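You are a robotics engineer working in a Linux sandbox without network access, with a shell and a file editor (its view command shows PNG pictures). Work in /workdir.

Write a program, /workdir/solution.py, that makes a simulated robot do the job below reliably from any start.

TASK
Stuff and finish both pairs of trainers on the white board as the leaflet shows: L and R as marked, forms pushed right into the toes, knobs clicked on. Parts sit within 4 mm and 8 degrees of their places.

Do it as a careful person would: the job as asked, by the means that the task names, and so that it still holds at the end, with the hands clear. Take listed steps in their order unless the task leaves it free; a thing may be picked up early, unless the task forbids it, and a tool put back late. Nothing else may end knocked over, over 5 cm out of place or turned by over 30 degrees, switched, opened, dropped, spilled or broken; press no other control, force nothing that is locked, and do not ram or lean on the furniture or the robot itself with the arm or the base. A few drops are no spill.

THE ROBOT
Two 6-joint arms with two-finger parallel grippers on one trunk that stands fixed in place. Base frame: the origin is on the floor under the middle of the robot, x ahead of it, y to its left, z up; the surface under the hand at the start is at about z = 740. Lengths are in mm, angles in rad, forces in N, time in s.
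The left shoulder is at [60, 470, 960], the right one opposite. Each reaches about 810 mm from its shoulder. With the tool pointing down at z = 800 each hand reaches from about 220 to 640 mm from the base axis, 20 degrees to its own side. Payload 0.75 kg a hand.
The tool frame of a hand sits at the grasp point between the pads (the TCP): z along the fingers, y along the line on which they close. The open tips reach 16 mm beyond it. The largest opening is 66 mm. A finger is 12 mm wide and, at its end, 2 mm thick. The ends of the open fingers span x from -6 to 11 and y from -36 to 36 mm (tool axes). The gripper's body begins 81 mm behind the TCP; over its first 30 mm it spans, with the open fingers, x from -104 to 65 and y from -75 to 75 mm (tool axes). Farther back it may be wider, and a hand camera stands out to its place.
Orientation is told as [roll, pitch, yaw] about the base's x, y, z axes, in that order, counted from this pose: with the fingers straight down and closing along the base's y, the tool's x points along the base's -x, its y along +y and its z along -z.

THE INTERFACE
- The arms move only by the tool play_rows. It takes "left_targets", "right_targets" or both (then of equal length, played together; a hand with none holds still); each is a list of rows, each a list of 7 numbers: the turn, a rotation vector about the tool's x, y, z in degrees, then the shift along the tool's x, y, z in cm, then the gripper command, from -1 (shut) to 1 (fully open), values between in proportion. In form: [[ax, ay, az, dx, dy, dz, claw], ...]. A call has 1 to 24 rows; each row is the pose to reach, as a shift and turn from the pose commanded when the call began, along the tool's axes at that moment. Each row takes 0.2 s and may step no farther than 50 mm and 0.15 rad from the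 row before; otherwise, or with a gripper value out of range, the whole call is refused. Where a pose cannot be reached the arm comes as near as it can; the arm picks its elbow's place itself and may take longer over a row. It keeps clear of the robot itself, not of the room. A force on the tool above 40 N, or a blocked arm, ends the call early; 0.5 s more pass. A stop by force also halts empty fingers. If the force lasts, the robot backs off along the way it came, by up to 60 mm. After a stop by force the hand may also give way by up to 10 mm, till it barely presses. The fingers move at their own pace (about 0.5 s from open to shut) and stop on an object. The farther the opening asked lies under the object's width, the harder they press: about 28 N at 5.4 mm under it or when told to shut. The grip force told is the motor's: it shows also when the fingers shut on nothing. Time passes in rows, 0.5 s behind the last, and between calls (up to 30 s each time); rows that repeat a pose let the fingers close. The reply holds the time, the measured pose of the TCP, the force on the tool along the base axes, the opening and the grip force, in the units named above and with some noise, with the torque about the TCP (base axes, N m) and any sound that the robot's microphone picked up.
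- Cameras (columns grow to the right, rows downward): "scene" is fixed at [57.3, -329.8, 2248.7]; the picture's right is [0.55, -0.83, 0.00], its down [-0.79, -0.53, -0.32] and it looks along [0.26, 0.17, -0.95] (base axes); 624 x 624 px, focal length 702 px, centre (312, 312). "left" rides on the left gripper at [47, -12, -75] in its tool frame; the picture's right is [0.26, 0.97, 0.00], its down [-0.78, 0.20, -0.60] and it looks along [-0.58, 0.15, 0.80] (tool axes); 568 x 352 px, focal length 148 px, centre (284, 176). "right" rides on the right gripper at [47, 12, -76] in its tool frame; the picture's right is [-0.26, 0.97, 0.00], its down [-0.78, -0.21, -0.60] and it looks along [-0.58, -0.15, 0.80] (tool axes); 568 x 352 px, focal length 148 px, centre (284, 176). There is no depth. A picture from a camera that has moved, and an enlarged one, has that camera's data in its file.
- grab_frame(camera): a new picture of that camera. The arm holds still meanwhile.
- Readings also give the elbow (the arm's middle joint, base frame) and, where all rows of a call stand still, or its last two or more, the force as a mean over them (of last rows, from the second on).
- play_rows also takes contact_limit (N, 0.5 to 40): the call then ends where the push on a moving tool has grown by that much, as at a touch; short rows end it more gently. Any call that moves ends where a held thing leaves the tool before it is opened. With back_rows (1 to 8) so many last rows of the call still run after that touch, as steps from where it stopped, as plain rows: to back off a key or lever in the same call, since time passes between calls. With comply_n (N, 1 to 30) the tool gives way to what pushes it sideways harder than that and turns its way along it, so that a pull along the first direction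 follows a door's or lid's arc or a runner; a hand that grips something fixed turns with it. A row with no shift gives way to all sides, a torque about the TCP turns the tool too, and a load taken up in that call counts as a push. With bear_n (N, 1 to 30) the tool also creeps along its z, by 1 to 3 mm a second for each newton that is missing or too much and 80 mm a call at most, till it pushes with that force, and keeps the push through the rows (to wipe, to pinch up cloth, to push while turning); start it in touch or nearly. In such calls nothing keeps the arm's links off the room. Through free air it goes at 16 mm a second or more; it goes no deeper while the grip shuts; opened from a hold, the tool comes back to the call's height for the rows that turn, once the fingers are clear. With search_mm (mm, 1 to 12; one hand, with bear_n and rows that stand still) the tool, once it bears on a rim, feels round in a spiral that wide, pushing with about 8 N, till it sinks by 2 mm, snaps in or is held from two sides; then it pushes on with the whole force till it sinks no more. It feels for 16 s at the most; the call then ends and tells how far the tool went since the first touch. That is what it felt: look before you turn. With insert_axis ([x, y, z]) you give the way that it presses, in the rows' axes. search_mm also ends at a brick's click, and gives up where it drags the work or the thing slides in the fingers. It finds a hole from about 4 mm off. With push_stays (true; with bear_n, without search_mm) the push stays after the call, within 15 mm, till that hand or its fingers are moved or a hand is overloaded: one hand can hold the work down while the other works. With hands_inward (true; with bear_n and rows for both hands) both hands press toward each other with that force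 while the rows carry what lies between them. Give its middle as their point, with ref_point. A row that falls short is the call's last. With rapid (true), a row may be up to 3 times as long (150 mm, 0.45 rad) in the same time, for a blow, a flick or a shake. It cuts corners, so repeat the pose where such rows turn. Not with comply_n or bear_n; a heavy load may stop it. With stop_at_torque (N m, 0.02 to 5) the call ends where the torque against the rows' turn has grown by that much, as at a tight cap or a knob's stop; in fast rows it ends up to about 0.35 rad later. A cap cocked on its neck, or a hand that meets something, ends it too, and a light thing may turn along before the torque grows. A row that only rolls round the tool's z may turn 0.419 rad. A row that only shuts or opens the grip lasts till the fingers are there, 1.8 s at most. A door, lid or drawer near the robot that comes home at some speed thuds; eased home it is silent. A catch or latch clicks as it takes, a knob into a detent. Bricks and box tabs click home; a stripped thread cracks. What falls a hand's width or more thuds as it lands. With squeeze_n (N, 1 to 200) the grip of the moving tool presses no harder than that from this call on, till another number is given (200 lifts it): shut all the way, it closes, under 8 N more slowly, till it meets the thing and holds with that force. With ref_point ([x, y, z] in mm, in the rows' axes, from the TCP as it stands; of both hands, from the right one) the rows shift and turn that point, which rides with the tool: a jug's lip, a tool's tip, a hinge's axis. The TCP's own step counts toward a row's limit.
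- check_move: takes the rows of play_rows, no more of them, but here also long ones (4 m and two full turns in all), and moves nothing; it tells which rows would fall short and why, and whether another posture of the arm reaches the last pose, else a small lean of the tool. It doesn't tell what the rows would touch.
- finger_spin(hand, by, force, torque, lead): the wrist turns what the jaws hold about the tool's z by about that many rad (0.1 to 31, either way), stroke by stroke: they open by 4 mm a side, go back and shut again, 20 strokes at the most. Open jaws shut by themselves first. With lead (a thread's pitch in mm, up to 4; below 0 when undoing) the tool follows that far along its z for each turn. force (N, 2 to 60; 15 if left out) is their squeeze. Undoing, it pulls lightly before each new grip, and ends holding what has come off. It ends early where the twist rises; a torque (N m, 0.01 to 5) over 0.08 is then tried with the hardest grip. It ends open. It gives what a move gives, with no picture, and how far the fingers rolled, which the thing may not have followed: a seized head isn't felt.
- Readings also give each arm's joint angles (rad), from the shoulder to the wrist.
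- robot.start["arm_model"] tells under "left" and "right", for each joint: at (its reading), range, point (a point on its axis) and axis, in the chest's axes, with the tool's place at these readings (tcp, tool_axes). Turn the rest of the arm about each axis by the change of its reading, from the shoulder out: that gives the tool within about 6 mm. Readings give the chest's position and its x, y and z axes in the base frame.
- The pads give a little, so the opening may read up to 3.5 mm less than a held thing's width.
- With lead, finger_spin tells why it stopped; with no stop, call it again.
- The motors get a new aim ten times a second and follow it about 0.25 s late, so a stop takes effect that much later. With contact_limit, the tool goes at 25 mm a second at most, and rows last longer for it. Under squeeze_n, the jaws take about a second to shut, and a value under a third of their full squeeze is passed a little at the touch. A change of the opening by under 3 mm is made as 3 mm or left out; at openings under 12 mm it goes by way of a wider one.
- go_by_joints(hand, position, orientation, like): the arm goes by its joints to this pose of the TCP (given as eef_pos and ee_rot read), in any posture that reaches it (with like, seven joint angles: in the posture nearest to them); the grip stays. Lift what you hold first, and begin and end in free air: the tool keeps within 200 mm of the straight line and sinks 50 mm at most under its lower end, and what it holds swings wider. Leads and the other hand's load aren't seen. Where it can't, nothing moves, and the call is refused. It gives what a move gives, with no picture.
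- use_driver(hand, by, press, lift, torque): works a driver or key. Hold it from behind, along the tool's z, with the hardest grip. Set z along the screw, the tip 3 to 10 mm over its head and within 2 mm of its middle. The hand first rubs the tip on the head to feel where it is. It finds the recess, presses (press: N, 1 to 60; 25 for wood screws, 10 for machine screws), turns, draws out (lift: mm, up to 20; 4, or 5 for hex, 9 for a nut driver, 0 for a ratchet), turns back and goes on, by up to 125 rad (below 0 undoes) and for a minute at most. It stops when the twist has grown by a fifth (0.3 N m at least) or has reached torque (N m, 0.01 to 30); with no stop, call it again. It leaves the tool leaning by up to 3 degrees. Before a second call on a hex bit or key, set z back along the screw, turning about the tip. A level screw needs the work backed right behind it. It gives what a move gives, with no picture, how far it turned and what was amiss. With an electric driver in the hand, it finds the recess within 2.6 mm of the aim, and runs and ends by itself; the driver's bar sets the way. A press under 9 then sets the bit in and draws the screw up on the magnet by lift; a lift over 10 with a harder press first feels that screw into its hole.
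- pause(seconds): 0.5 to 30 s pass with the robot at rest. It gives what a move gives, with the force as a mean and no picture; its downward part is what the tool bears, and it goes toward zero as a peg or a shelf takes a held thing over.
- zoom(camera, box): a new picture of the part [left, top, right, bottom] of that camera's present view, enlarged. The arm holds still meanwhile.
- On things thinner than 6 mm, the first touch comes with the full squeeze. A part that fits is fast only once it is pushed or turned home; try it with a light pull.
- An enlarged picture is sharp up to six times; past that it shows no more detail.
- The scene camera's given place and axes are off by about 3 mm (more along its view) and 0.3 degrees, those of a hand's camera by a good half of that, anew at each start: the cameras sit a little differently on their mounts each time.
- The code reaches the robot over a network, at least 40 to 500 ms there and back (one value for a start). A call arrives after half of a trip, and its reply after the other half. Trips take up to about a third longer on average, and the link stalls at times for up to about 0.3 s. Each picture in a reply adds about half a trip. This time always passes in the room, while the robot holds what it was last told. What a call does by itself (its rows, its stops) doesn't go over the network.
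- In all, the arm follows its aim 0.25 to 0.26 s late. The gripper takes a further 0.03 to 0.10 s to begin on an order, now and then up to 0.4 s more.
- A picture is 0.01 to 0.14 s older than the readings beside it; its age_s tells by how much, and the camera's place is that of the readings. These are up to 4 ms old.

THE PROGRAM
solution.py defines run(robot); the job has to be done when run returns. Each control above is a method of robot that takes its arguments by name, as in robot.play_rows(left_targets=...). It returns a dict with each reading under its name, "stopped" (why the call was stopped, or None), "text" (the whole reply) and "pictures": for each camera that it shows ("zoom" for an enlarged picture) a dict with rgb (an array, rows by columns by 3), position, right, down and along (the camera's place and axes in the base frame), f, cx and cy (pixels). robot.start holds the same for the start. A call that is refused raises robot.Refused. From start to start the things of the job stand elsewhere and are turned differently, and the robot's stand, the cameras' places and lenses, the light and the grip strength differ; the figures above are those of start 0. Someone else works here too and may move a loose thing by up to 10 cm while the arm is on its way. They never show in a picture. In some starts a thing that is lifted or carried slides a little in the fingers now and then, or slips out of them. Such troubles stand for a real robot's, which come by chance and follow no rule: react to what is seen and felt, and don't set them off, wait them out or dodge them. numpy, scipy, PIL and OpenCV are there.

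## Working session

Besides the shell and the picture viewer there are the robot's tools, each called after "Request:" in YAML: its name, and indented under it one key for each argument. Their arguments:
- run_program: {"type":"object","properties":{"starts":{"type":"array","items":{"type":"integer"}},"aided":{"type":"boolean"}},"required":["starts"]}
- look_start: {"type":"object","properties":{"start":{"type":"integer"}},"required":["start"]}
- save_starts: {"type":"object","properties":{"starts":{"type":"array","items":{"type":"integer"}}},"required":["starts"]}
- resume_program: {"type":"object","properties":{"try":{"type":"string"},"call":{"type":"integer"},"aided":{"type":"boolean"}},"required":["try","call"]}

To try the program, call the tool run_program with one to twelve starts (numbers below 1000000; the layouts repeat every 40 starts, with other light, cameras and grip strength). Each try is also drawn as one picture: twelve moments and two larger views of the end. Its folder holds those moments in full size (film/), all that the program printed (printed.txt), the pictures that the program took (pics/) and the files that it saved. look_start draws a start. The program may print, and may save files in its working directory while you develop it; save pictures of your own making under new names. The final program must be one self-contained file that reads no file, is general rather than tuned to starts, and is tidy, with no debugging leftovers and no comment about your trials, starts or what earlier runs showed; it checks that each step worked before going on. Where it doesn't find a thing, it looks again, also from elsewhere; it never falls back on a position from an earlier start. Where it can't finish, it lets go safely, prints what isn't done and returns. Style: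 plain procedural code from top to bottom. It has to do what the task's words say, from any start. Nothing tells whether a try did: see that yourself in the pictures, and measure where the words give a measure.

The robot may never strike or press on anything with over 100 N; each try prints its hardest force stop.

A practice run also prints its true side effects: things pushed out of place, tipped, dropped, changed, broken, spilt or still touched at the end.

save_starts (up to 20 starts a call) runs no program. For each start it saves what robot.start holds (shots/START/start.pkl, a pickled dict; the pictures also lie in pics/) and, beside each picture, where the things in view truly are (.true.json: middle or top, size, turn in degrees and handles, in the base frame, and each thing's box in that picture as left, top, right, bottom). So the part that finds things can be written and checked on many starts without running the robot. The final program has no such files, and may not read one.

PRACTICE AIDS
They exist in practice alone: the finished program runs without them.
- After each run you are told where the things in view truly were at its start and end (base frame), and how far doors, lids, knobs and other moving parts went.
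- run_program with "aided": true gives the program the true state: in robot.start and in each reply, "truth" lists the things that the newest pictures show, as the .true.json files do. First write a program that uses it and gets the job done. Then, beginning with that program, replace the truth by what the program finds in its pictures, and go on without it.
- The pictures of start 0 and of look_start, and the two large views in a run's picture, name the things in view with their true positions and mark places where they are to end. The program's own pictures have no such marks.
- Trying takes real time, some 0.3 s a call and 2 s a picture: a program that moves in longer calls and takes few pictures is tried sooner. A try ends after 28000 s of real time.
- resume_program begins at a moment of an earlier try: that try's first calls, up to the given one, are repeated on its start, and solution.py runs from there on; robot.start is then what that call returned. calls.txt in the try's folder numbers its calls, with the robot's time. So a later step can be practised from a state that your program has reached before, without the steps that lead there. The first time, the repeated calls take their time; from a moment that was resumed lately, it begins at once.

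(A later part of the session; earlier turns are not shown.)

```bash
cd /workdir; cat exp/job.py; cat j.sh build.sh; grep -n "" runs/072_start131/log.txt | tail -60 | cut -c1-220
```

```text
# full job with logging; RESUME = (run, checkpoint) continues from a checkpoint
def nearest_truth(kind, p):
    name = {'shoe': 'trainer'}.get(kind, kind)
    ts = truths(name) if S.robot.truth else []
    return min(ts, key=lambda t: norm(np.array(t['centre']) - p)) if ts else None
MID = dict(shoe=47, form=16, knob=5.75, ring=7, card=37.5, stand=9)
def vs_truth(kind, T):
    p = apply(T, [0, 0, MID[kind]]); t = nearest_truth(kind, p)
    if t is None: return ''
    c = np.array(t['centre']) + OFF
    yaw = wrap(heading(T) - (t['yaw'] + 90) * DEG) / DEG
    if kind == 'card': yaw = (yaw + 90) % 180 - 90
    return 'truth-me %s' % np.round(c - p, 1) + (' yaw %.1f' % -yaw if kind in ('shoe', 'form', 'card') else '') + ' tilt %d/%d' % (t['tilt'], np.arccos(min(1, T[2, 2])) / DEG)
def rel(T):
    D = inv(S.board) @ T
    return '(%.1f %.1f %.1f @%.1f)' % (*D[:3, 3], heading(D) / DEG)
OFF = np.zeros(3)
def wrapped(name, after=None, before=None):
    f = globals()[name]
    def g(*a, **k):
        if before: before(*a)
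        out = f(*a, **k)
        if after: after(out, *a)
        return out
    g.__name__ = name
    globals()[name] = g
LAST = {}; MOVES = open('moves.pkl', 'wb')
def in_shoe(shoe):
    if not S.robot.truth: return ''
    s = nearest_truth('shoe', shoe.pose[:3, 3] + [0, 0, 47]); f = nearest_truth('form', apply(shoe.pose, [10, 0, 35]))
    if s is None: return ''
    out = 'shoe %s tilt %d' % (rel(shift(*OFF) @ true_pose(s)), s['tilt'])
    if f is not None:
        c = apply(inv(true_pose(s)), f['centre'])
        if norm(c) < 120 and abs(c[1]) < 40: c[1] += {'L': -0.7, 'R': 0.7}[shoe.side]; out += ' form %s yaw %.0f tilt %d' % (np.round(c, 1), wrap((f['yaw'] - s['yaw']) * DEG) / DEG, f['tilt'])
    return out
BY_TRUTH = True
def true_form(shoe):
    if not S.robot.truth: return None
    s = nearest_truth('shoe', shoe.pose[:3, 3] + [0, 0, 47]); f = nearest_truth('form', apply(shoe.pose, [10, 0, 35]))
    if s is None or f is None: return None
    F = shift(y=-0.7 * OUTWARD[shoe.side]) @ inv(true_pose(s)) @ true_pose(f)
    return F if norm(F[:2, 3]) < 70 else None
def peek(hand, tag):
    if AIDED: keep(look(hand, box_corners(where(hand), (-50, -55, -10), (50, 55, 60))), tag)
def set_off():
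    global OFF
    d = [apply(t.pose, [0, 0, MID[t.kind]]) - nearest_truth(t.kind, t.pose[:3, 3])['centre'] for t in S.things if t.kind in ('knob', 'ring', 'form')] if S.robot.truth else []
    if d and not hasattr(S, 'off'): S.off = np.r_[np.median(d, 0)[:2], 0]
    OFF = getattr(S, 'off', OFF)
def tcard():
    t = truths('card') if S.robot.truth else []; t = [x for x in t if 'stand' not in x['name']]
    return '%s tilt %d yaw %d' % (apply(inv(S.board), np.array(t[0]['centre']) + OFF).round(1), t[0]['tilt'], t[0]['yaw']) if t else 'unseen'
def cstate(T):
    D = inv(S.board) @ T; z = D[:3, 2]
    return '%s tip %.1f back %.1f yaw %.1f' % (apply(D, [0, 0, 37.5]).round(1), np.arcsin(z[1]) / DEG, -np.arcsin(z[0]) / DEG, (heading(D) / DEG + 90) % 180 - 90)
def instrument():
    wrapped('fingers_into', lambda o, *a: LAST.update(hand=o[0]))
    wrapped('fingertip', lambda p, hand, shoe: LAST.setdefault('tips', []).append('%.1f,%.0f,%.0f' % tuple(p)))
    wrapped('push_form', lambda o, b: log('  pushed', o, ' '.join(LAST.pop('tips', [])), 'next', np.round(S.pushes.get(b, 0), 1)))
    wrapped('look', lambda v, *a: LAST.update(view=v))
    wrapped('align', lambda f, *a: LAST.update(al=f))
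    def after_depth(d, v, shoe):
        v.thing = pickle.loads(pickle.dumps(shoe)); keep(v, 'arch'); log('  RESULT seen', d is not None and '%.1f,%.1f,%.1f' % (*d[:2, 3], heading(d) / DEG), in_shoe(shoe))
    wrapped('form_in', after_depth)
    wrapped('look_over_table', lambda v: keep(v, 'table'))
    wrapped('refine', lambda f, *a: LAST.update(fit=f))
    wrapped('calibrate', lambda o, h: log('cal', h, len(S.arm[h].sightings), np.round([norm((true_tool(h, q) @ true_seat(h))[:3, 3] - seen[:3, 3]) for q, seen, w in S.arm[h].sightings], 1)))
    def after_survey(o):
        if AIDED: look('scene'); set_off()
        log('survey', all_found(), rel(np.eye(4)), ' '.join(name_of(t).replace(' ', '_') + rel(t.pose) for t in S.things) if not all_found() else '', 'off', OFF)
    wrapped('survey', after_survey)
    wrapped('look_from_above', lambda v, spot: (log('lookout', spot, v is not None), v is not None and keep(v, 'lookout')))
    def after_sight(ok, hand, thing, *a):
        v, f = LAST['view'], LAST['fit']; v.thing = pickle.loads(pickle.dumps(thing)); v.before = LAST['pose']; v.board = S.board; keep(v, 'sight_' + thing.kind)
        log('  sight', name_of(thing), ok, '%d/%d' % (f.met, f.shown), rel(thing.pose), 'moved %s' % np.round((thing.pose - LAST['pose'])[:2, 3], 1), vs_truth(thing.kind, thing.pose))
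    wrapped('sight', after_sight, lambda hand, thing, *a: LAST.update(pose=thing.pose))
    wrapped('go_over', before=lambda leg: log(' leg', name_of(leg.thing), 'cost %.1f' % leg.cost, leg.hand, int(np.argmin(abs(leg.grips.poses - leg.grip).sum((1, 2)))), 'to', rel(leg.path[-1]), '' if leg.last else 'REGRIP'))
    def held(leg, tag):
        peek(leg.hand, tag); log('  ' + tag, 'width', S.arm[leg.hand].width, 'q', S.arm[leg.hand].q, vs_truth(leg.thing.kind, where(leg.hand) @ inv(leg.grip)) if AIDED else '')
    wrapped('fetch', lambda o, leg: held(leg, 'held'))
    wrapped('seek', lambda T, leg, b, d: (log('  seek FAILED') if T is None else log('  seek aside', np.round((T - b @ leg.grip)[:2, 3], 1), 'lag %.1f' % (where(leg.hand) - T)[2, 3]), held(leg, 'in')))
    wrapped('let_go', before=lambda leg, T, away: log('  let go', diff(where(leg.hand), T @ leg.grip), S.arm[leg.hand].width))
    def after_drag(o, b):
        tips = ' '.join(LAST.pop('tips', []))
        if AIDED: peek(LAST['hand'], 'collar')
        log('  dragged', tips, 'COLLAR', in_shoe(shoe_of(b)))
    wrapped('drag_form', after_drag)
    wrapped('plan_fingers', lambda o, *a: log('  fingers', '%.1f' % o[0], o[1]))
    def after_tip(p, hand, shoe):
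        peek(hand, 'tip'); log('  tip', np.round(p, 1), in_shoe(shoe))
    wrapped('come_down', lambda o, hand, T: LAST.update(down=T))
    wrapped('take', before=lambda leg, *a: LAST.update(leg=leg))
    def rec_before(hand, path, *a): LAST['mv'] = dict(hand=hand, q0=S.arm[hand].q.copy(), aim0=S.arm[hand].aim.copy(), path=np.array(path), load=S.arm[hand].load, who=[f.name for f in traceback.extract_stack()[-8:-2] if f.name != 'g'], call=S.robot.n, clock=S.robot.clock)
    def rec_after(o, hand, path, *a): pickle.dump(dict(LAST['mv'], q=S.arm[hand].q, aim=S.arm[hand].aim, F=S.robot.last.get(hand + '_ft_force'), w=S.arm[hand].width), MOVES); MOVES.flush()
    wrapped('follow', rec_after, rec_before)
    wrapped('survey', before=lambda: log('RECOVER', *[h + ' ' + diff(where(h), LAST['down']) for h in SIDE if 'down' in LAST and apart(where(h), LAST['down']) < 40]))
    wrapped('measure_grip', lambda o, leg: (keep(LAST['view'], 'grip'), log('  grip', '%d/%d' % (LAST['al'].met, LAST['al'].shown), diff(inv(leg.grip), inv(LAST['grip'])))), lambda leg: LAST.update(grip=leg.grip))
    wrapped('lower_into', before=lambda leg, end, rim: leg.thing.kind == 'card' and log('  card to', cstate(end), 'q', joints_for(leg.hand, end @ leg.grip)))
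    wrapped('match_card', lambda f, *a: (LAST.update(fit=f), log('  card seen', cstate(f.pose), '| truth', tcard())))
    wrapped('nudge_card', before=lambda c: log('  NUDGE'))
    global print
    print = lambda *a: (log(*a), _print(*a))
def experiment(robot):
    global AIDED
    AIDED = bool(robot.start.get('truth')) or RESUME is not None and FORCE_AIDED
    if RESUME:
        restore(robot, '/workdir/runs/%s/ck_%02d.pkl' % RESUME); first = RESUME[1]; set_off(); S.missed_at = getattr(S, 'missed_at', None)
        S.stand_was = getattr(S, 'stand_was', None); S.knobbed = getattr(S, 'knobbed', {b for b in range(4) if shoe_of(b).knob}); S.stands = getattr(S, 'stands', {b: shoe_of(b).pose for b in range(4)}); S.things = [t for t in S.things if t.kind != 'stand']
        S.felt = getattr(S, 'felt', set(S.stuffed)); S.pushes = getattr(S, 'pushes', {})
    else:
        start_arms(Counter(robot)); start_cameras(); S.things = []; S.stuffed = set(); S.knobbed = set(); S.stands = {}; S.felt = set(); S.pushes = {}; S.missed_at = S.stand_was = None; first = 0
    instrument()
    if 'trial' in globals(): return trial()
    steps = list_steps()
    for i in range(first, min(len(steps), STOP)):
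        if i > first: checkpoint('%02d' % i)
        log('STEP', i, steps[i][1].__name__, steps[i][2:], 'cpu %.0f' % time.process_time())
        ok = persist(*steps[i][1:])
        if AIDED and steps[i][1].__name__ in ('put_form', 'click_knob'):
            keep(look('scene', box_corners(bay_pose(steps[i][2]), (-120, -60, 0), (120, 60, 90))), 'after'); log('  AFTER', in_shoe(shoe_of(steps[i][2])))
        if not ok:
            print('FAILED at', i, steps[i][0]); break
    persist(clear_hands)
    keep(look('scene', box_corners(S.board, (-150, -220, 0), (150, 220, 90))), 'end')
    if AIDED:
        for t in known('shoe'): log('END', name_of(t), in_shoe(t))
        for t in S.robot.truth:
            if t['name'].split()[-1] in ('knob', 'ring', 'card'): log('END', t['name'], rel(shift(*OFF) @ true_pose(t)), t['tilt'])

def state(hand, shoe):
    F = np.round(S.robot.last.get(hand + '_ft_force', 0))
    peek(hand, 'tip'); t1 = S.robot.truth
    s = shift(*OFF) @ true_pose(nearest_truth('shoe', shoe.pose[:3, 3] + [0, 0, 47]))
    tg = [t for t in t1 if 'tongue' in t['name'] and norm(np.array(t['centre']) - apply(s, [2, 0, 65])) < 40]
    return 'F %s tip %s true %s tongue %s %s' % (F, np.round((inv(shoe.pose) @ where(hand) @ TIP)[:3, 3], 1), np.round((inv(s) @ where(hand) @ TIP)[:3, 3], 1), [x for k, x in tg[0].items() if k in TONGUE_KEYS] if tg else '?', in_shoe(shoe))
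TONGUE_KEYS = ('now',)
#!/bin/bash
# ./j.sh [STOP] [RUN STEP] : development build of the whole job
cd /workdir
if [ -n "$2" ]; then R="('$2', $3)"; grep "CHECKPOINT $(printf %02d $3) " runs/$2/log.txt; else R=None; fi
(echo "RESUME = $R; STOP = ${1:-99}; FORCE_AIDED = True"; cat exp/job.py) > /tmp/e.py; ./build.sh /tmp/e.py
#!/bin/bash
# ./build.sh exp/NAME.py -> solution.py (development build);  ./build.sh -> final build
cd /workdir
if [ -n "$1" ]; then cat src/*.py dev_tail.py "$1" > solution.py; else cat src/*.py > solution.py; fi
python3 -m py_compile solution.py && wc -l solution.py
461:[1222] lookout [ 263.41 -290.99  740.  ] True
462:[1225] lookout [263.46 229.01 740.  ] True
463:[1227] lookout [523.47 358.99 740.  ] True
464:[1230] lookout [ 403.4 -421.   740. ] True
465:[1233] lookout [403.47 359.   740.  ] True
466:[1236] lookout [ 263.4  -420.99  740.  ] True
467:[1239] lookout [263.47 359.01 740.  ] True
468:[1242] lookout [ 523.38 -551.01  740.  ] True
469:[1245] lookout [523.48 488.99 740.  ] True
470:[1248] lookout [ 403.38 -551.    740.  ] True
471:[1251] lookout [403.48 489.   740.  ] True
472:[1254] lookout [ 263.38 -550.99  740.  ] True
473:[1257] lookout [263.48 489.01 740.  ] True
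474:[1258] survey False (-433.4 31.0 -740.0 @0.0) black_L_shoe(3.7 150.8 8.0 @-2.0) black_R_shoe(2.7 49.0 8.0 @0.2) orange_L_shoe(2.5 -51.1 8.0 @-0.2) orange_R_shoe(2.9 -149.5 8.0 @0.3) orange_ring(-108.7 -99.6 16.0 @0.0
475:[1258] Trouble: the card is not to be seen
476:[1258] RECOVER
477:[1267]   card seen [ 56.8 -13.3  50.4] tip 4.0 back -0.9 yaw 77.5 | truth [125.1  -2.1  42. ] tilt 53 yaw -91
478:[1269] lookout [523.43 -31.01 740.  ] True
479:[1269]   card seen [ 83.  -13.9  50.5] tip -0.0 back -0.0 yaw -11.5 | truth [125.1  -2.1  42. ] tilt 53 yaw -91
480:[1271] lookout [ 523.42 -161.01  740.  ] True
481:[1274] lookout [523.45  98.99 740.  ] True
482:[1276] lookout [403.43 -31.   740.  ] True
483:[1276]   card seen [85.8 34.  50.5] tip 0.2 back -0.3 yaw -18.3 | truth [125.1  -2.1  42. ] tilt 53 yaw -91
484:[1280] lookout [ 403.42 -161.    740.  ] True
485:[1283] lookout [403.45  99.   740.  ] True
486:[1286] lookout [ 523.41 -291.01  740.  ] True
487:[1289] lookout [523.46 228.99 740.  ] True
488:[1291] lookout [263.43 -30.99 740.  ] True
489:[1295] lookout [ 403.41 -291.    740.  ] True
490:[1298] lookout [403.46 229.   740.  ] True
491:[1301] lookout [ 263.42 -160.99  740.  ] True
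492:[1304] lookout [263.45  99.01 740.  ] True
493:[1307] lookout [ 523.4  -421.01  740.  ] True
494:[1309] lookout [ 263.41 -290.99  740.  ] True
495:[1312] lookout [263.46 229.01 740.  ] True
496:[1314] lookout [523.47 358.99 740.  ] True
497:[1317] lookout [ 403.4 -421.   740. ] True
498:[1320] lookout [403.47 359.   740.  ] True
499:[1323] lookout [ 263.4  -420.99  740.  ] True
500:[1326] lookout [263.47 359.01 740.  ] True
501:[1329] lookout [ 523.38 -551.01  740.  ] True
502:[1332] lookout [523.48 488.99 740.  ] True
503:[1335] lookout [ 403.38 -551.    740.  ] True
504:[1338] lookout [403.48 489.   740.  ] True
505:[1341] lookout [ 263.38 -550.99  740.  ] True
506:[1344] lookout [263.48 489.01 740.  ] True
507:[1345] survey False (-433.4 31.0 -740.0 @0.0) black_L_shoe(3.7 150.8 8.0 @-2.0) black_R_shoe(2.7 49.0 8.0 @0.2) orange_L_shoe(2.5 -51.1 8.0 @-0.2) orange_R_shoe(2.9 -149.5 8.0 @0.3) orange_ring(-108.7 -99.6 16.0 @0.0
508:[1345] Trouble: the card is not to be seen
509:[1345] FAILED at 37 the card in its slot
510:[1347] END black L shoe shoe (3.1 150.9 8.0 @-2.0) tilt 0 form [47.  -1.1 35. ] yaw 0 tilt 0
511:[1347] END black R shoe shoe (3.1 49.9 8.0 @0.0) tilt 0 form [43.  -0.3 35. ] yaw -2 tilt 0
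512:[1347] END orange L shoe shoe (2.1 -51.1 8.0 @0.0) tilt 0 form [46.  -2.7 35. ] yaw 4 tilt 0
513:[1347] END orange R shoe shoe (3.1 -149.1 8.0 @0.0) tilt 0 form [47.  -0.3 35. ] yaw 3 tilt 0
514:[1347] END black size ring (-110.9 99.9 16.0 @-31.0) 0
515:[1347] END orange size ring (-109.9 -99.1 16.0 @-109.0) 0
516:[1347] END yellow lot card (125.1 -2.1 18.0 @-1.0) 53
517:[1347] END lacing knob (45.1 149.9 76.0 @128.0) 0
518:[1347] END lacing knob (44.1 -150.1 76.0 @58.0) 0
519:[1347] END lacing knob (44.1 49.9 76.0 @-97.0) 0
520:[1347] END lacing knob (44.1 -51.1 76.0 @46.0) 0
```

```bash
cd /workdir; sed -n '/STEP 36/,+32p' runs/072_start131/log.txt | cut -c1-240; echo; sed -n '/STEP 35/,+60p' runs/072_start132/log.txt | cut -c1-240
```

```text
[948] STEP 36 ease_stand () cpu 69
[948] CHECKPOINT 37 call 948 clock 1737.0
[948] STEP 37 slot_card () cpu 69
[948]  leg card cost 3.0 right 99 to (119.0 -0.0 19.0 @180.0) 
[951]   card seen [-176.1 -218.2   41.8] tip 0.4 back 0.1 yaw 86.3 | truth [-175.9 -219.1   42. ] tilt 0 yaw -4
[951]   sight card True 38/42 (-176.0 -218.4 4.3 @-93.7) moved [-0.3  0.5] truth-me [ 0.2 -0.9  0.2] yaw -0.3 tilt 0/0
[961]   held width 48.9 q [ 0.84  0.92  0.85 -0.48  1.02  1.01] truth-me [-0.2 -1.  -7.6] yaw 0.1 tilt 1/0
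[962]   grip 50/55 dp [ 2.8 -0.2  5.3] dr [-0.4 -0.3 -0.4]
[963]   card to [119.   -0.   56.5] tip 0.0 back -0.0 yaw 0.0 q [ 0.84  0.97  0.83 -0.5   0.99  1.04]
[978]   seek aside [ 0.2 -2.1] lag -2.4
[979]   in width 48.9 q [ 0.84  0.96  0.85 -0.5   0.98  1.05] truth-me [-4.4  0.1 -0.1] yaw -0.1 tilt 5/0
[980]   let go dp [0. 0. 0.] dr [-0. -0.  0.] 48.9
[988]   card seen [115.4  -4.   61.4] tip 3.4 back 8.6 yaw -2.6 | truth [114.1  -3.1  53. ] tilt 7 yaw -90
[988]   sight card True 28/43 (121.0 -6.3 24.3 @-2.6) moved [ 4.7 -4. ] truth-me [-1.3  1.  -8.4] yaw 2.6 tilt 7/9
[988]   NUDGE
[995]   card seen [123.4  -1.3  52.2] tip 5.2 back -2.2 yaw -8.8 | truth [125.1  -2.1  42. ] tilt 53 yaw -91
[995]   card seen [123.4  -1.3  52.2] tip 5.2 back -2.2 yaw -8.8 | truth [125.1  -2.1  42. ] tilt 53 yaw -91
[995]   sight card False 21/40 (121.0 -6.3 24.3 @-2.6) moved [0. 0.] truth-me [  9.7   2.  -19.4] yaw 1.6 tilt 53/9
[995] Trouble: the card is not where it was
[995] RECOVER
[1005]   card seen [ 60.2 -10.5  50.6] tip 0.0 back -0.3 yaw 64.8 | truth [125.1  -2.1  42. ] tilt 53 yaw -91
[1008] lookout [523.43 -31.01 740.  ] True
[1008]   card seen [ 80.9 -12.7  50.5] tip 0.0 back -0.0 yaw -17.5 | truth [125.1  -2.1  42. ] tilt 53 yaw -91
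[1010] lookout [ 523.42 -161.01  740.  ] True
[1013] lookout [523.45  98.99 740.  ] True
[1015] lookout [403.43 -31.   740.  ] True
[1015]   card seen [70.6 29.5 50.5] tip 0.0 back -0.0 yaw 23.8 | truth [125.1  -2.1  42. ] tilt 53 yaw -91
[1019] lookout [ 403.42 -161.    740.  ] True
[1022] lookout [403.45  99.   740.  ] True
[1025] lookout [ 523.41 -291.01  740.  ] True
[1028] lookout [523.46 228.99 740.  ] True
[1030] lookout [263.43 -30.99 740.  ] True
[1034] lookout [ 403.41 -291.    740.  ] True

[1025] STEP 35 hang_ring ('orange',) cpu 64
[1025]  leg orange ring cost 7.0 right 16 to (-110.0 -100.0 26.0 @-15.0) 
[1030]   sight orange ring True 38/42 (-178.9 -17.3 -0.0 @0.2) moved [0.3 0.9] truth-me [ 0.3 -1.5  0. ] tilt 0/0
[1038]   held width 25.0 q [ 0.98  0.83  1.22 -0.72  0.84  1.39] truth-me [-0.  -0.8 -0.7] tilt 1/0
[1104]   seek FAILED
[1105]   in width 25.0 q [ 0.97  0.87  1.22 -0.76  0.78  1.42] truth-me [ 0.1 -0.7 -0. ] tilt 1/0
[1105] Trouble: the orange ring does not go in
[1105] RECOVER
[1109]   let go dp [-0.6  0.   0.5] dr [-0.1 -0.   0. ] 25.0
[1123] survey True (-583.2 -65.5 -740.0 @0.2)  off [-3.31 -1.64  0.  ]
[1123]  leg orange ring cost 7.0 right 16 to (-110.0 -100.0 26.0 @-15.0) 
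[1127]   sight orange ring True 37/42 (-180.1 -17.1 -0.0 @0.2) moved [-1.1  0.2] truth-me [ 0.4 -0.7  0. ] tilt 0/0
[1134]   held width 25.0 q [ 0.98  0.83  1.21 -0.72  0.85  1.39] truth-me [-0.1 -0.5 -0.2] tilt 0/0
[1204]   seek FAILED
[1205]   in width 25.0 q [ 0.97  0.86  1.23 -0.76  0.78  1.43] truth-me [ 0.3 -0.7  0.3] tilt 1/0
[1205] Trouble: the orange ring does not go in
[1205] RECOVER
[1210]   let go dp [-0.1  0.2  0.6] dr [-0.1 -0.  -0.2] 25.0
[1224] survey True (-583.2 -65.5 -740.0 @0.2)  off [-3.31 -1.64  0.  ]
[1224]  leg orange ring cost 6.2 right 16 to (-110.0 -100.0 18.0 @-15.0) 
[1228]   sight orange ring True 33/42 (-180.3 -16.6 -0.0 @0.2) moved [-0.3  0.5] truth-me [-0.3 -1.2  0. ] tilt 0/0
[1235]   held width 25.0 q [ 0.99  0.82  1.23 -0.73  0.83  1.4 ] truth-me [ 0.3 -0.2  0.4] tilt 0/0
[1315]   seek FAILED
[1316]   in width 25.0 q [ 0.97  0.87  1.23 -0.78  0.77  1.43] truth-me [-0.3 -0.1  0.9] tilt 7/1
[1316] Trouble: the orange ring does not go in
[1316] RECOVER
[1323]   let go dp [0.1 0.2 0.7] dr [ 0.3 -0.4 -0.2] 25.0
[1337] survey True (-583.2 -65.5 -740.0 @0.2)  off [-3.31 -1.64  0.  ]
[1337]  leg orange ring cost 6.2 right 16 to (-110.0 -100.0 18.0 @-15.0) 
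[1341]   sight orange ring True 37/42 (-179.2 -16.5 -0.0 @0.2) moved [1.1 0.2] truth-me [-0.4 -1.3  0. ] tilt 0/0
[1348]   held width 25.0 q [ 0.98  0.83  1.23 -0.73  0.83  1.4 ] truth-me [-0.3 -0.3  1. ] tilt 0/0
[1367]   seek aside [1.6 2.1] lag -1.9
[1368]   in width 25.0 q [ 0.99  0.91  1.2  -0.76  0.8   1.43] truth-me [-0.3 -0.1  0.9] tilt 1/0
[1368]   let go dp [1.  1.  0.1] dr [ -0.6   0.1 -14.9] 25.0
[1371]   sight orange ring True 34/42 (-109.1 -99.1 16.0 @0.0) moved [0.9 0.9] truth-me [-0.3 -0.4 -0. ] tilt 0/0
[1371] CHECKPOINT 36 call 1371 clock 2480.7
[1371] STEP 36 ease_stand () cpu 77
[1371] CHECKPOINT 37 call 1371 clock 2480.7
[1371] STEP 37 slot_card () cpu 77
[1371]  leg card cost 6.7 left 57 to (119.0 -0.5 24.8 @0.0) 
[1377]   card seen [-179.2 -150.9   42.7] tip -4.6 back -1.7 yaw -68.8 | truth [-179.2 -150.8   42. ] tilt 5 yaw 21
[1377]   sight card True 37/43 (-180.3 -147.9 5.4 @-68.8) moved [ 0.1 -7.5] truth-me [ 0.   0.1 -0.7] yaw 0.0 tilt 5/4
[1383] Trouble: something keeps the hand from the card
[1383] RECOVER left dp [-2.2  2.4 -4. ] dr [0.2 0.6 0.2]
[1395] survey True (-583.2 -65.5 -740.0 @0.2)  off [-3.31 -1.64  0.  ]
[1395]  leg card cost 6.3 left 39 to (119.7 -0.3 24.1 @0.6) 
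[1398]   card seen [-179.1 -150.4   42.4] tip -4.5 back -1.5 yaw -68.8 | truth [-179.2 -150.8   42. ] tilt 5 yaw 21
[1398]   sight card True 37/43 (-180.0 -147.5 5.1 @-68.8) moved [0.3 0.5] truth-me [-0.1 -0.4 -0.4] yaw 0.0 tilt 5/4
[1410]   held width 48.6 q [ 0.63  1.09  0.71 -0.61  0.46  1.  ] truth-me [-2.5  0.4 -1.5] yaw 0.3 tilt 10/9
[1411]   grip 48/55 dp [1.2 0.2 0.2] dr [ 0.1  0.2 -1.2]
[1412]   card to [113.8   2.2  61. ] tip 4.0 back 9.0 yaw 0.6 q [ 0.64  1.13  0.7  -0.66  0.43  1.02]
[1418]   seek aside [0. 0.] lag -0.8
[1419]   in width 48.6 q [ 0.64  1.14  0.69 -0.66  0.43  1.01] truth-me [-1.6 -0.8 -1.2] yaw -0.8 tilt 11/9
[1420]   let go dp [0. 0. 0.] dr [-0.  0.  0.] 48.6
[1425]   card seen [120.1   0.4  53.1] tip -0.5 back -1.3 yaw 0.8 | truth [119.3   1.2  53. ] tilt 0 yaw 90
[1425]   sight card True 34/39 (119.3 0.7 15.7 @0.8) moved [-3.3  1.4] truth-me [-0.8  0.8 -0.1] yaw -0.7 tilt 0/1
[1425] CHECKPOINT 38 call 1425 clock 2574.9
[1425] STEP 38 review (0,) cpu 80
[1428] CHECKPOINT 39 call 1428 clock 2582.5
[1428] STEP 39 review (1,) cpu 80
[1429] CHECKPOINT 40 call 1429 clock 2582.5
```

```bash
cd /workdir; cat src/3_vision.py
```

```text
# ---------------------------------------------------------------- pictures

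LIGHT, RED, WARM, BLUE = range(4)
PLATE = (176.0, 841.0)


def camera_pose(picture):
    R = np.array([picture["right"], picture["down"], picture["along"]], float).T
    return pose(Rotation.from_matrix(R).as_matrix(), picture["position"])


def make_view(picture, place):
    """A picture with its camera's true pose and the colour channels in which edges are sought."""
    rgb = np.asarray(picture["rgb"]).astype(np.float32)
    r, g, b = np.moveaxis(cv2.GaussianBlur(rgb, (0, 0), 0.8), 2, 0)
    return SimpleNamespace(rgb=rgb, place=place, f=picture["f"], centre=np.array([picture["cx"], picture["cy"]]) - 0.5,
                           size=np.array(rgb.shape[1::-1]), channels=np.stack([b, r - g, r - b, b - g]),
                           free=np.ones(rgb.shape[:2], bool), blurred={})


def pixels(view, points):
    """Where points of the base frame show in a view, and how far ahead of it they are."""
    P = apply(inv(view.place), points)
    return view.f * P[..., :2] / np.maximum(P[..., 2:], 1e-3) + view.centre, P[..., 2]


def in_view(view, uv, depth):
    u, v = np.moveaxis(np.clip(uv, 0, view.size - 1).astype(int), -1, 0)
    return (depth > 15) & (uv > 2).all(-1) & (uv < view.size - 3).all(-1) & view.free[v, u]


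def sample(channels, which, uv):
    height, width = channels.shape[1:]
    u, v = np.clip(uv[..., 0], 0, width - 1), np.clip(uv[..., 1], 0, height - 1) + height * which
    return cv2.remap(channels.reshape(-1, width), u.astype(np.float32), v.astype(np.float32), cv2.INTER_LINEAR)


def from_above(view, frame, half, grain):
    """The view laid flat on the plane of a frame: colours, where they are valid, and each cell's place."""
    x, y = np.meshgrid(np.arange(half[0], -half[0] - 1e-6, -grain), np.arange(half[1], -half[1] - 1e-6, -grain),
                       indexing="ij")
    points = apply(frame, np.stack([x, y, 0 * x], -1))
    uv, depth = pixels(view, points)
    valid = in_view(view, uv, depth)
    uv = np.clip(uv, -1, view.size).astype(np.float32)
    return cv2.remap(view.rgb, uv[..., 0], uv[..., 1], cv2.INTER_LINEAR), valid, points


def zoom_box(whole, points):
    """The box of a camera's view that holds the points, or None if they are not in it."""
    uv, depth = pixels(whole, points)
    if (depth < 15).all():
        return None
    uv = np.clip(uv[depth >= 15], 0, whole.size)
    half = np.clip(np.max(np.ptp(uv, axis=0) / whole.size), 1 / 6, 1) * whole.size / 2
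    middle = np.clip((uv.min(0) + uv.max(0)) / 2, half, whole.size - half)
    return [int(round(v)) for v in np.r_[middle - half, middle + half]]


FINGER = np.array([[x, y, z] for z, xs, thick in ((17, (-3, 10), 3.5), (-50, (-27, 35), 33))
                   for x in xs for y in (-1, thick)], float)


def hide(view, points):
    """Mark what lies behind the hull of the points as not seen."""
    hull = cv2.convexHull(np.clip(pixels(view, points)[0], -2e4, 2e4).astype(np.int32))
    view.free &= cv2.fillConvexPoly(np.zeros(view.free.shape, np.uint8), hull, 1) == 0


def mask_fingers(view, width):
    for side in (1, -1):
        hide(view, apply(view.hand, (FINGER + [0, width / 2, 0]) * [1, side, 1]))


def mask_arms(view):
    cube = grid((-1, 1), (-1, 1), (-1, 1))
    hide(view, grid((0, PLATE[0]), (-590, 590), PLATE[1:]))
    for hand, arm in S.arm.items():
        joints = [shoulder(hand) - [0, 0, 150], shoulder(hand), elbow(hand, arm.q), apply(arm.read, [0, 0, -HAND])]
        for a, b, girth in zip(joints, joints[1:], (70, 45, 35)):
            hide(view, np.vstack([a + girth * cube, b + girth * cube]))
        hide(view, apply(arm.read, np.vstack([grid((-105, 60), (-75, 75), (-75, -140)), grid([0], (-36, 36), (16, -200))])))


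def look(camera, points=None):
    """A new view from a camera, enlarged on the given points."""
    whole = S.whole[camera]
    whole.place = S.scene_place if camera == "scene" else where(camera) @ true_seat(camera)
    box = None if points is None else zoom_box(whole, points)
    if box is None or box[2] - box[0] > 0.95 * whole.size[0]:
        picture = S.robot.grab_frame(camera=camera)["pictures"][camera]
    else:
        picture = S.robot.zoom(camera=camera, box=box)["pictures"]["zoom"]
    view = make_view(picture, whole.place)
    if camera != "scene":
        view.q, view.hand = S.arm[camera].q, where(camera)
        mask_fingers(view, S.arm[camera].width)
    return view


def look_over_table():
    """One fine view of the table, pieced together from evenly exposed enlargements of the scene camera."""
    whole = look("scene")
    uv = pixels(whole, apply(S.board, grid(np.arange(-240, 300, 20), np.arange(-620, 621, 20), (0, 90))))[0]
    rgb, tile = np.zeros((*3 * whole.size[::-1], 3), np.float32), whole.size // 3
    for cell in grid(range(3), range(3)):
        if (uv // tile == cell).all(1).sum() > 3:
            box, (left, top) = np.r_[cell * tile, cell * tile + tile], cell * whole.size
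            part = S.robot.zoom(camera="scene", box=box.tolist())["pictures"]["zoom"]["rgb"]
            gain = whole.rgb[box[1]:box[3], box[0]:box[2]].mean((0, 1)) / np.mean(part, (0, 1))
            rgb[top:top + whole.size[1], left:left + whole.size[0]] = gain * part
    cx, cy = 3 * (whole.centre + 0.5)
    view = make_view(dict(rgb=rgb, f=3 * whole.f, cx=cx, cy=cy), whole.place)
    view.free = rgb.any(2)
    mask_arms(view)
    return view


# ---------------------------------------------------------------- edge models
# An edge is a row: point, tangent, channel. The channel grows toward the tangent's right.

def chain(points, step=4.0, channel=LIGHT):
    rows = []
    points = np.asarray(points, float)
        length = norm(b - a)
        n = max(1, round(length / step))
        rows += [np.r_[a + (b - a) * (i + 0.5) / n, (b - a) / length, channel] for i in range(n)]
    return np.array(rows)


def polygon(xy, z, step=4.0, sign=1, channel=LIGHT):
    """A level polygon whose channel is lower inside (sign 1) or higher inside (sign -1)."""
    P = np.c_[xy, np.full(len(xy), z)]
    if sign * np.cross(P, np.roll(P, -1, 0))[:, 2].sum() < 0:
        P = P[::-1]
    return chain(np.vstack([P, P[:1]]), step, channel)


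def circle(centre, radius, n=24, sign=1, channel=LIGHT):
    a = sign * np.arange(n) * 2 * np.pi / n
    c, s, zero = np.cos(a), np.sin(a), np.zeros(n)
    return np.c_[centre + radius * np.c_[c, s, zero], -sign * s, sign * c, zero, zero + channel]


def rectangle(x, y, half_x, half_y):
    return np.array([[-1, -1], [1, -1], [1, 1], [-1, 1]]) * [half_x, half_y] + [x, y]


def moved(T, edges):
    return np.c_[apply(T, edges[:, :3]), edges[:, 3:6] @ T[:3, :3].T, edges[:, 6]]


def project_edges(view, edges):
    uv, depth = pixels(view, edges[:, :3])
    t = pixels(view, edges[:, :3] + 0.2 * edges[:, 3:6])[0] - uv
    t /= norm(t)[:, None] + 1e-9
    return uv, np.c_[t[:, 1], -t[:, 0]] * -1, in_view(view, uv, depth)


def find_edges(view, edges, reach):
    """For each model edge, the nearest strong step in the picture along its normal."""
    uv, n, visible = project_edges(view, edges)
    s = np.arange(-reach - 1, reach + 1.01, 0.5)
    profile = sample(view.channels, edges[:, 6:], uv[:, None] + s[:, None] * n[:, None])
    g, s = profile[:, 2:] - profile[:, :-2], s[1:-1]
    i, j = np.clip(np.argmax(g * np.exp(-0.5 * (s / reach) ** 2), 1), 1, len(s) - 2), np.arange(len(edges))
    a, b, c = g[j, i - 1], g[j, i], g[j, i + 1]
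    offset = s[i] + 0.5 * np.clip(0.5 * (a - c) / np.minimum(a - 2 * b + c, -1e-6), -1, 1)
    weight = np.clip(b / 10, 0, 1) * (b > 1.8) * (b >= a) * (b >= c) * visible
    return uv + offset[:, None] * n, n, weight, visible


def align(views, model, start, doubt, reaches=(10, 6, 4, 3, 2, 2), centre=None):
    """Refine the pose of a model on the edges in the views.

    model(view, pose) gives edges in the thing's frame; doubt is how far the start may be off
    (three turns about centre, three shifts). Gives the pose, the number of edges that were met,
    their share of those in view, and the information matrix.
    """
    centre = start[:3, 3] if centre is None else centre
    d, prior = np.zeros(6), np.diag(np.asarray(doubt, float) ** -2)
    for reach in reaches:
        T = nudge(d, centre) @ start
        shapes = [model(view, T) for view in views]
        hits = [find_edges(view, moved(T, edges), reach) for view, edges in zip(views, shapes)]
        scale = 0.25 * reach
        for _ in range(3):
            T = nudge(d, centre) @ start
            info, pull, met, shown = np.zeros((6, 6)), np.zeros(6), 0, 0
            for view, edges, (uv, n, weight, visible) in zip(views, shapes, hits):
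                P = apply(T, edges[:, :3])
                now, depth = pixels(view, P)
                miss = np.sum((uv - now) * n, 1) * visible
                G = np.c_[view.f * n, -np.sum(n * (now - view.centre), 1)] / np.maximum(depth, 15)[:, None]
                G = G @ view.place[:3, :3].T * visible[:, None]
                J = np.c_[np.cross(P - centre - d[3:], G), G]
                k = weight / (1 + (miss / scale) ** 2) / max(1, scale) ** 2
                info, pull = info + J.T @ (J * k[:, None]), pull + J.T @ (k * miss)
                met, shown = met + np.sum((weight > 0) & (abs(miss) < 0.6 * reach)), shown + visible.sum()
            d = d + np.linalg.solve(info + prior, pull - prior @ d)
    return SimpleNamespace(pose=nudge(d, centre) @ start, met=met, shown=shown, share=met / max(shown, 1), info=info)


def rate(view, edges, poses, blur):
    """How well the edges lie on steps in the picture, at each of the poses."""
    if blur not in view.blurred:
        view.blurred[blur] = np.stack([cv2.GaussianBlur(c, (0, 0), blur) for c in view.channels])
    uv, depth = pixels(view, apply_each(poses, edges[:, :3]))
    t = pixels(view, apply_each(poses, edges[:, :3] + 0.2 * edges[:, 3:6]))[0] - uv
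    n = np.stack([-t[..., 1], t[..., 0]], -1) * blur / (norm(t)[..., None] + 1e-9)
    step = sample(view.blurred[blur], edges[:, 6], uv + n) - sample(view.blurred[blur], edges[:, 6], uv - n)
    return (np.clip(step, -10, 25) * in_view(view, uv, depth)).mean(1)


# ---------------------------------------------------------------- the board

FLOOR, TOP = 9.0, 17.0
BAY_FLOOR, BOARD_TOP = 8.0, 16.0
BAY_Y = (150.0, 50.0, -50.0, -150.0)
SLOT, SLOT_TOP, PEG_TOP = 119.0, 31.0, 36.0
PEGS = {"black": (-110.0, 100.0), "orange": (-110.0, -100.0)}
GLYPH = {"L": [np.array([[17.3, 12], [-17.3, 12], [-17.3, -13.7], [-11.9, -13.7], [-11.9, 5], [17.3, 5]])],
         "R": [np.array([[16.6, 14.2], [-16.7, 14.2], [-16.7, 7.4], [-3.9, 7.4], [-3.9, -1], [-16.7, -8.9],
                         [-16.7, -16.3], [-3, -7.5], [-0.7, -11.5], [3.8, -14.5], [8.9, -14.7], [13.3, -12.5],
                         [15.6, -9], [16.6, -4.6]]),
               np.array([[11.3, 7.5], [11.3, -2.8], [10.9, -5.4], [8.7, -7.7], [4.2, -7.7], [2.4, -6.3],
                         [1.3, -4.3], [1.3, 7.5]])]}


def letter(name, x, y, z, scale, step=4.0):
    return np.vstack([polygon(xy * scale + [x, y], z, step, 1 - 2 * i) for i, xy in enumerate(GLYPH[name])])


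def board_edges():
    parts = []
    for name, y in zip("LRLR", BAY_Y):
        parts += [polygon(rectangle(-34, y, 25, 15), FLOOR, 5), letter(name, 41, y, FLOOR + 0.2, 1),
                  letter(name, -116.1, y, TOP + 0.1, 0.5, 3)]
    for s in (1, -1):
        parts += [chain([[128.1 * s, 190 * s, TOP], [128.1 * s, -190 * s, TOP]], 8),
                  chain([[-116 * s, 202.1 * s, TOP], [116 * s, 202.1 * s, TOP]], 8)]
    return np.vstack(parts)


BOARD = board_edges()


def spot_board(view):
    """The board's rough pose, by matching a drawing of it to the view laid flat."""
    grain = 2.5
    drawing = np.ones((int(250 / grain), int(396 / grain), 3), np.float32)
    for i, (name, y) in enumerate(zip("LRLR", BAY_Y)):
        shapes = [(rectangle(-34, y, 25, 15), (0.85, 0.35, 0.15) if i > 1 else (0.2, 0.2, 0.2)),
                  (GLYPH[name][0] + [41, y], (0.2, 0.2, 0.2))]
        for xy, colour in shapes:
            cells = (np.array(drawing.shape[1::-1]) - 1) / 2 - xy[:, ::-1] / grain
            cv2.fillPoly(drawing, [np.round(cells).astype(np.int32)], colour)
    found = []
    for yaw in np.arange(-12, 13, 3) * DEG:
        rgb, _, points = from_above(view, flat(520, 0, yaw, TABLE + FLOOR), (350, 500), grain)
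        score = cv2.matchTemplate(rgb, drawing, cv2.TM_CCOEFF_NORMED)
        i, j = np.unravel_index(score.argmax(), score.shape)
        found.append((score.max(), *points[i + len(drawing) // 2, j + drawing.shape[1] // 2, :2], yaw))
    return flat(*max(found)[1:])


def box_corners(T, low, high):
    return apply(T, grid(*zip(low, high)))


def find_board():
    """Fix the board's pose and correct the scene camera's place on it."""
    rough = spot_board(look("scene"))
    view = look("scene", box_corners(rough, (-150, -220, 0), (150, 220, 20)))
    fit = align([view], lambda *_: BOARD, rough, [0.004, 0.004, 0.05, 8, 8, 4], (14, 10, 6, 4, 3, 2, 2))
    if fit.met < 250 or fit.share < 0.55:
        return False
    S.board = flat(*fit.pose[:2, 3], heading(fit.pose))
    S.scene_place = S.board @ inv(fit.pose) @ S.scene_place
    return True


def sight_board(hand, view, span):
    """Locate the hand's camera on the board, seeking over span rad, and refit the arm's errors."""
    eye, start = view.place[:3, 3], S.board
    if span:
        steps = np.arange(-span, span + 1e-6, 0.014)
        turns = grid(steps, steps, steps[::2]) @ view.place[:3, :3].T
        poses = np.array([nudge(np.r_[w, 0, 0, 0], eye) @ start for w in turns])
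        start = poses[rate(view, BOARD[::3], poses, 3).argmax()]
    fit = align([view], lambda *_: BOARD, start, [0.05] * 3 + [15] * 3, (14, 10, 6, 4, 3, 2, 2), eye)
    if fit.met < 110 or fit.share < 0.6:
        return False
    spread = np.linalg.inv(fit.info) * 0.3 + np.diag([0.0012] * 3 + [0.3] * 3) ** 2
    S.arm[hand].sightings.append((view.q, S.board @ inv(fit.pose) @ view.place, np.linalg.inv(np.linalg.cholesky(spread))))
    fit_errors(hand)
    return True


def start_cameras():
    pictures = S.robot.start["pictures"]
    S.whole = {name: make_view(pictures[name], camera_pose(pictures[name])) for name in ("scene", *SIDE)}
    S.scene_place = S.whole["scene"].place
```

```bash
cd /workdir; cat off.py; ls runs/072_start132 | head -80 | tr '\n' ' '; grep -n "v[0-9]*" runs/072_start132/log.txt | head -0; ls runs/072_start132/*.pkl | sed -n '1,400p' | tr '\n' ' ' | sed 's#runs/072_start132/##g' | cut -c1-6000
```

```text
"offline helper: loads the real code"
import pickle,glob,json,sys
import util
for f in sorted(glob.glob('/workdir/src/*.py')): exec(compile(open(f).read(),f,'exec'))
np.set_printoptions(precision=2,suppress=True,linewidth=200)
def getview(path):
    d=pickle.load(open(path,'rb'))
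    v=make_view(dict(rgb=d['rgb'],f=d['f'],cx=d['centre'][0]+.5,cy=d['centre'][1]+.5),d['place'])
    for k,x in d.items():
        if k!='rgb': setattr(v,k,x)
    return v
def views(run,tag='*'): return [getview(p) for p in sorted(glob.glob(f'/workdir/runs/{run}/v*_{tag}.pkl'))]
def img(v,g=0.7,mask=False):
    im=(255*(v.rgb/255)**g).astype(np.uint8)
    if mask: im[~v.free]=im[~v.free]//2+np.array([90,0,0],np.uint8)
    return im
def draw(im,v,P,col=(255,255,0),r=0,k=1):
    uv,d=pixels(v,np.asarray(P)[...,:3].reshape(-1,3))
    for (a,b),z in zip(uv,d):
        if z>5 and abs(a)<3000 and abs(b)<3000: cv2.circle(im,(int(round((a+.5)*k-.5)),int(round((b+.5)*k-.5))),r,col,-1)
    return im
def show(T):
    return '(%.1f %.1f %.1f | %s)' % (*T[:3, 3], np.round(Rotation.from_matrix(T[:3, :3]).as_euler('xyz', degrees=True), 1))
def true_pose(t):
    return flat(*t['centre'][:2], (t['yaw'] + 90) * DEG, t['foot_top_z'][0])
def loadck(run,name):
    n,d=pickle.load(open(f'/workdir/runs/{run}/ck_{name}.pkl','rb'));vars(S).update(d);return n
calls.txt ck_01.pkl ck_02.pkl ck_03.pkl ck_04.pkl ck_05.pkl ck_06.pkl ck_07.pkl ck_08.pkl ck_09.pkl ck_10.pkl ck_11.pkl ck_12.pkl ck_13.pkl ck_14.pkl ck_15.pkl ck_16.pkl ck_17.pkl ck_18.pkl ck_19.pkl ck_20.pkl ck_21.pkl ck_22.pkl ck_23.pkl ck_24.pkl ck_25.pkl ck_26.pkl ck_27.pkl ck_28.pkl ck_29.pkl ck_30.pkl ck_31.pkl ck_32.pkl ck_33.pkl ck_34.pkl ck_35.pkl ck_36.pkl ck_37.pkl ck_38.pkl ck_39.pkl ck_40.pkl ck_41.pkl film film.png log.txt moves.pkl pics printed.txt solution.py v0046_table.pkl v0049_sight_shoe.pkl v0058_held.pkl v0073_sight_shoe.pkl v0085_held.pkl v0094_sight_shoe.pkl v0096_sight_shoe.pkl v0107_held.pkl v0117_sight_shoe.pkl v0127_held.pkl v0138_sight_shoe.pkl v0140_sight_shoe.pkl v0151_held.pkl v0163_sight_shoe.pkl v0181_sight_shoe.pkl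 v0185_sight_shoe.pkl v0192_held.pkl v0202_sight_shoe.pkl v0209_held.pkl v0220_sight_shoe.pkl v0234_sight_shoe.pkl v0254_sight_shoe.pkl v0260_sight_form.pkl v0268_held.pkl v0269_sight_shoe.pkl v0274_after.pkl v0277_sight_shoe.pkl v0282_sight_shoe.pkl v0287_sight_shoe.pkl v0292_sight_shoe.pkl v0297_sight_shoe.pkl ck_01.pkl ck_02.pkl ck_03.pkl ck_04.pkl ck_05.pkl ck_06.pkl ck_07.pkl ck_08.pkl ck_09.pkl ck_10.pkl ck_11.pkl ck_12.pkl ck_13.pkl ck_14.pkl ck_15.pkl ck_16.pkl ck_17.pkl ck_18.pkl ck_19.pkl ck_20.pkl ck_21.pkl ck_22.pkl ck_23.pkl ck_24.pkl ck_25.pkl ck_26.pkl ck_27.pkl ck_28.pkl ck_29.pkl ck_30.pkl ck_31.pkl ck_32.pkl ck_33.pkl ck_34.pkl ck_35.pkl ck_36.pkl ck_37.pkl ck_38.pkl ck_39.pkl ck_40.pkl ck_41.pkl moves.pkl v0046_table.pkl v0049_sight_shoe.pkl v0058_held.pkl v0073_sight_shoe.pkl v0085_held.pkl v0094_sight_shoe.pkl v0096_sight_shoe.pkl v0107_held.pkl v0117_sight_shoe.pkl v0127_held.pkl v0138_sight_shoe.pkl v0140_sight_shoe.pkl v0151_held.pkl v0163_sight_shoe.pkl v0181_sight_shoe.pkl v0185_sight_shoe.pkl v0192_held.pkl v0202_sight_shoe.pkl v0209_held.pkl v0220_sight_shoe.pkl v0234_sight_shoe.pkl v0254_sight_shoe.pkl v0260_sight_form.pkl v0268_held.pkl v0269_sight_shoe.pkl v0274_after.pkl v0277_sight_shoe.pkl v0282_sight_shoe.pkl v0287_sight_shoe.pkl v0292_sight_shoe.pkl v0297_sight_shoe.pkl v0302_sight_shoe.pkl v0307_sight_shoe.pkl v0316_collar.pkl v0318_sight_shoe.pkl v0321_sight_shoe.pkl v0332_sight_shoe.pkl v0336_sight_shoe.pkl v0337_arch.pkl v0340_sight_shoe.pkl v0343_sight_shoe.pkl v0354_sight_shoe.pkl v0358_sight_shoe.pkl v0359_arch.pkl v0361_sight_shoe.pkl v0379_sight_shoe.pkl v0382_sight_form.pkl v0390_held.pkl v0391_sight_shoe.pkl v0398_after.pkl v0401_sight_shoe.pkl v0406_sight_shoe.pkl v0411_sight_shoe.pkl v0416_sight_shoe.pkl v0421_sight_shoe.pkl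 v0426_sight_shoe.pkl v0431_sight_shoe.pkl v0436_sight_shoe.pkl v0445_collar.pkl v0447_sight_shoe.pkl v0450_sight_shoe.pkl v0461_sight_shoe.pkl v0465_sight_shoe.pkl v0466_arch.pkl v0469_sight_shoe.pkl v0472_sight_shoe.pkl v0483_sight_shoe.pkl v0487_sight_shoe.pkl v0488_arch.pkl v0490_sight_shoe.pkl v0507_sight_shoe.pkl v0512_sight_shoe.pkl v0519_held.pkl v0528_sight_shoe.pkl v0531_sight_form.pkl v0538_held.pkl v0539_sight_shoe.pkl v0545_after.pkl v0548_sight_shoe.pkl v0553_sight_shoe.pkl v0558_sight_shoe.pkl v0563_sight_shoe.pkl v0568_sight_shoe.pkl v0573_sight_shoe.pkl v0582_collar.pkl v0584_sight_shoe.pkl v0587_sight_shoe.pkl v0598_sight_shoe.pkl v0602_sight_shoe.pkl v0603_arch.pkl v0606_sight_shoe.pkl v0609_sight_shoe.pkl v0620_sight_shoe.pkl v0624_sight_shoe.pkl v0625_arch.pkl v0627_sight_shoe.pkl v0637_held.pkl v0653_sight_shoe.pkl v0677_sight_shoe.pkl v0692_sight_shoe.pkl v0697_sight_shoe.pkl v0709_held.pkl v0718_sight_shoe.pkl v0721_sight_form.pkl v0730_held.pkl v0731_sight_shoe.pkl v0736_after.pkl v0739_sight_shoe.pkl v0744_sight_shoe.pkl v0749_sight_shoe.pkl v0754_sight_shoe.pkl v0759_sight_shoe.pkl v0764_sight_shoe.pkl v0769_sight_shoe.pkl v0778_collar.pkl v0780_sight_shoe.pkl v0783_sight_shoe.pkl v0794_sight_shoe.pkl v0798_sight_shoe.pkl v0799_arch.pkl v0802_sight_shoe.pkl v0805_sight_shoe.pkl v0816_sight_shoe.pkl v0820_sight_shoe.pkl v0821_arch.pkl v0823_sight_shoe.pkl v0831_held.pkl v0844_sight_shoe.pkl v0850_sight_knob.pkl v0857_held.pkl v0858_sight_shoe.pkl v0865_in.pkl v0870_after.pkl v0872_sight_shoe.pkl v0888_sight_shoe.pkl v0906_sight_shoe.pkl v0908_sight_knob.pkl v0915_held.pkl v0916_sight_shoe.pkl v0923_in.pkl v0928_after.pkl v0930_sight_shoe.pkl v0932_sight_knob.pkl v0939_held.pkl v0940_sight_shoe.pkl v0947_in.pkl v0953_after.pkl v0955_sight_shoe.pkl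 v0961_sight_knob.pkl v0968_held.pkl v0969_sight_shoe.pkl v0974_in.pkl v0980_after.pkl v0982_sight_shoe.pkl v1003_sight_shoe.pkl v1008_sight_ring.pkl v1015_held.pkl v1022_in.pkl v1025_sight_ring.pkl v1030_sight_ring.pkl v1038_held.pkl v1105_in.pkl v1122_table.pkl v1127_sight_ring.pkl v1134_held.pkl v1205_in.pkl v1223_table.pkl v1228_sight_ring.pkl v1235_held.pkl v1316_in.pkl v1336_table.pkl v1341_sight_ring.pkl v1348_held.pkl v1368_in.pkl v1371_sight_ring.pkl v1377_sight_card.pkl v1394_table.pkl v1398_sight_card.pkl v1410_held.pkl v1411_grip.pkl v1419_in.pkl v1425_sight_card.pkl v1432_end.pkl 
```

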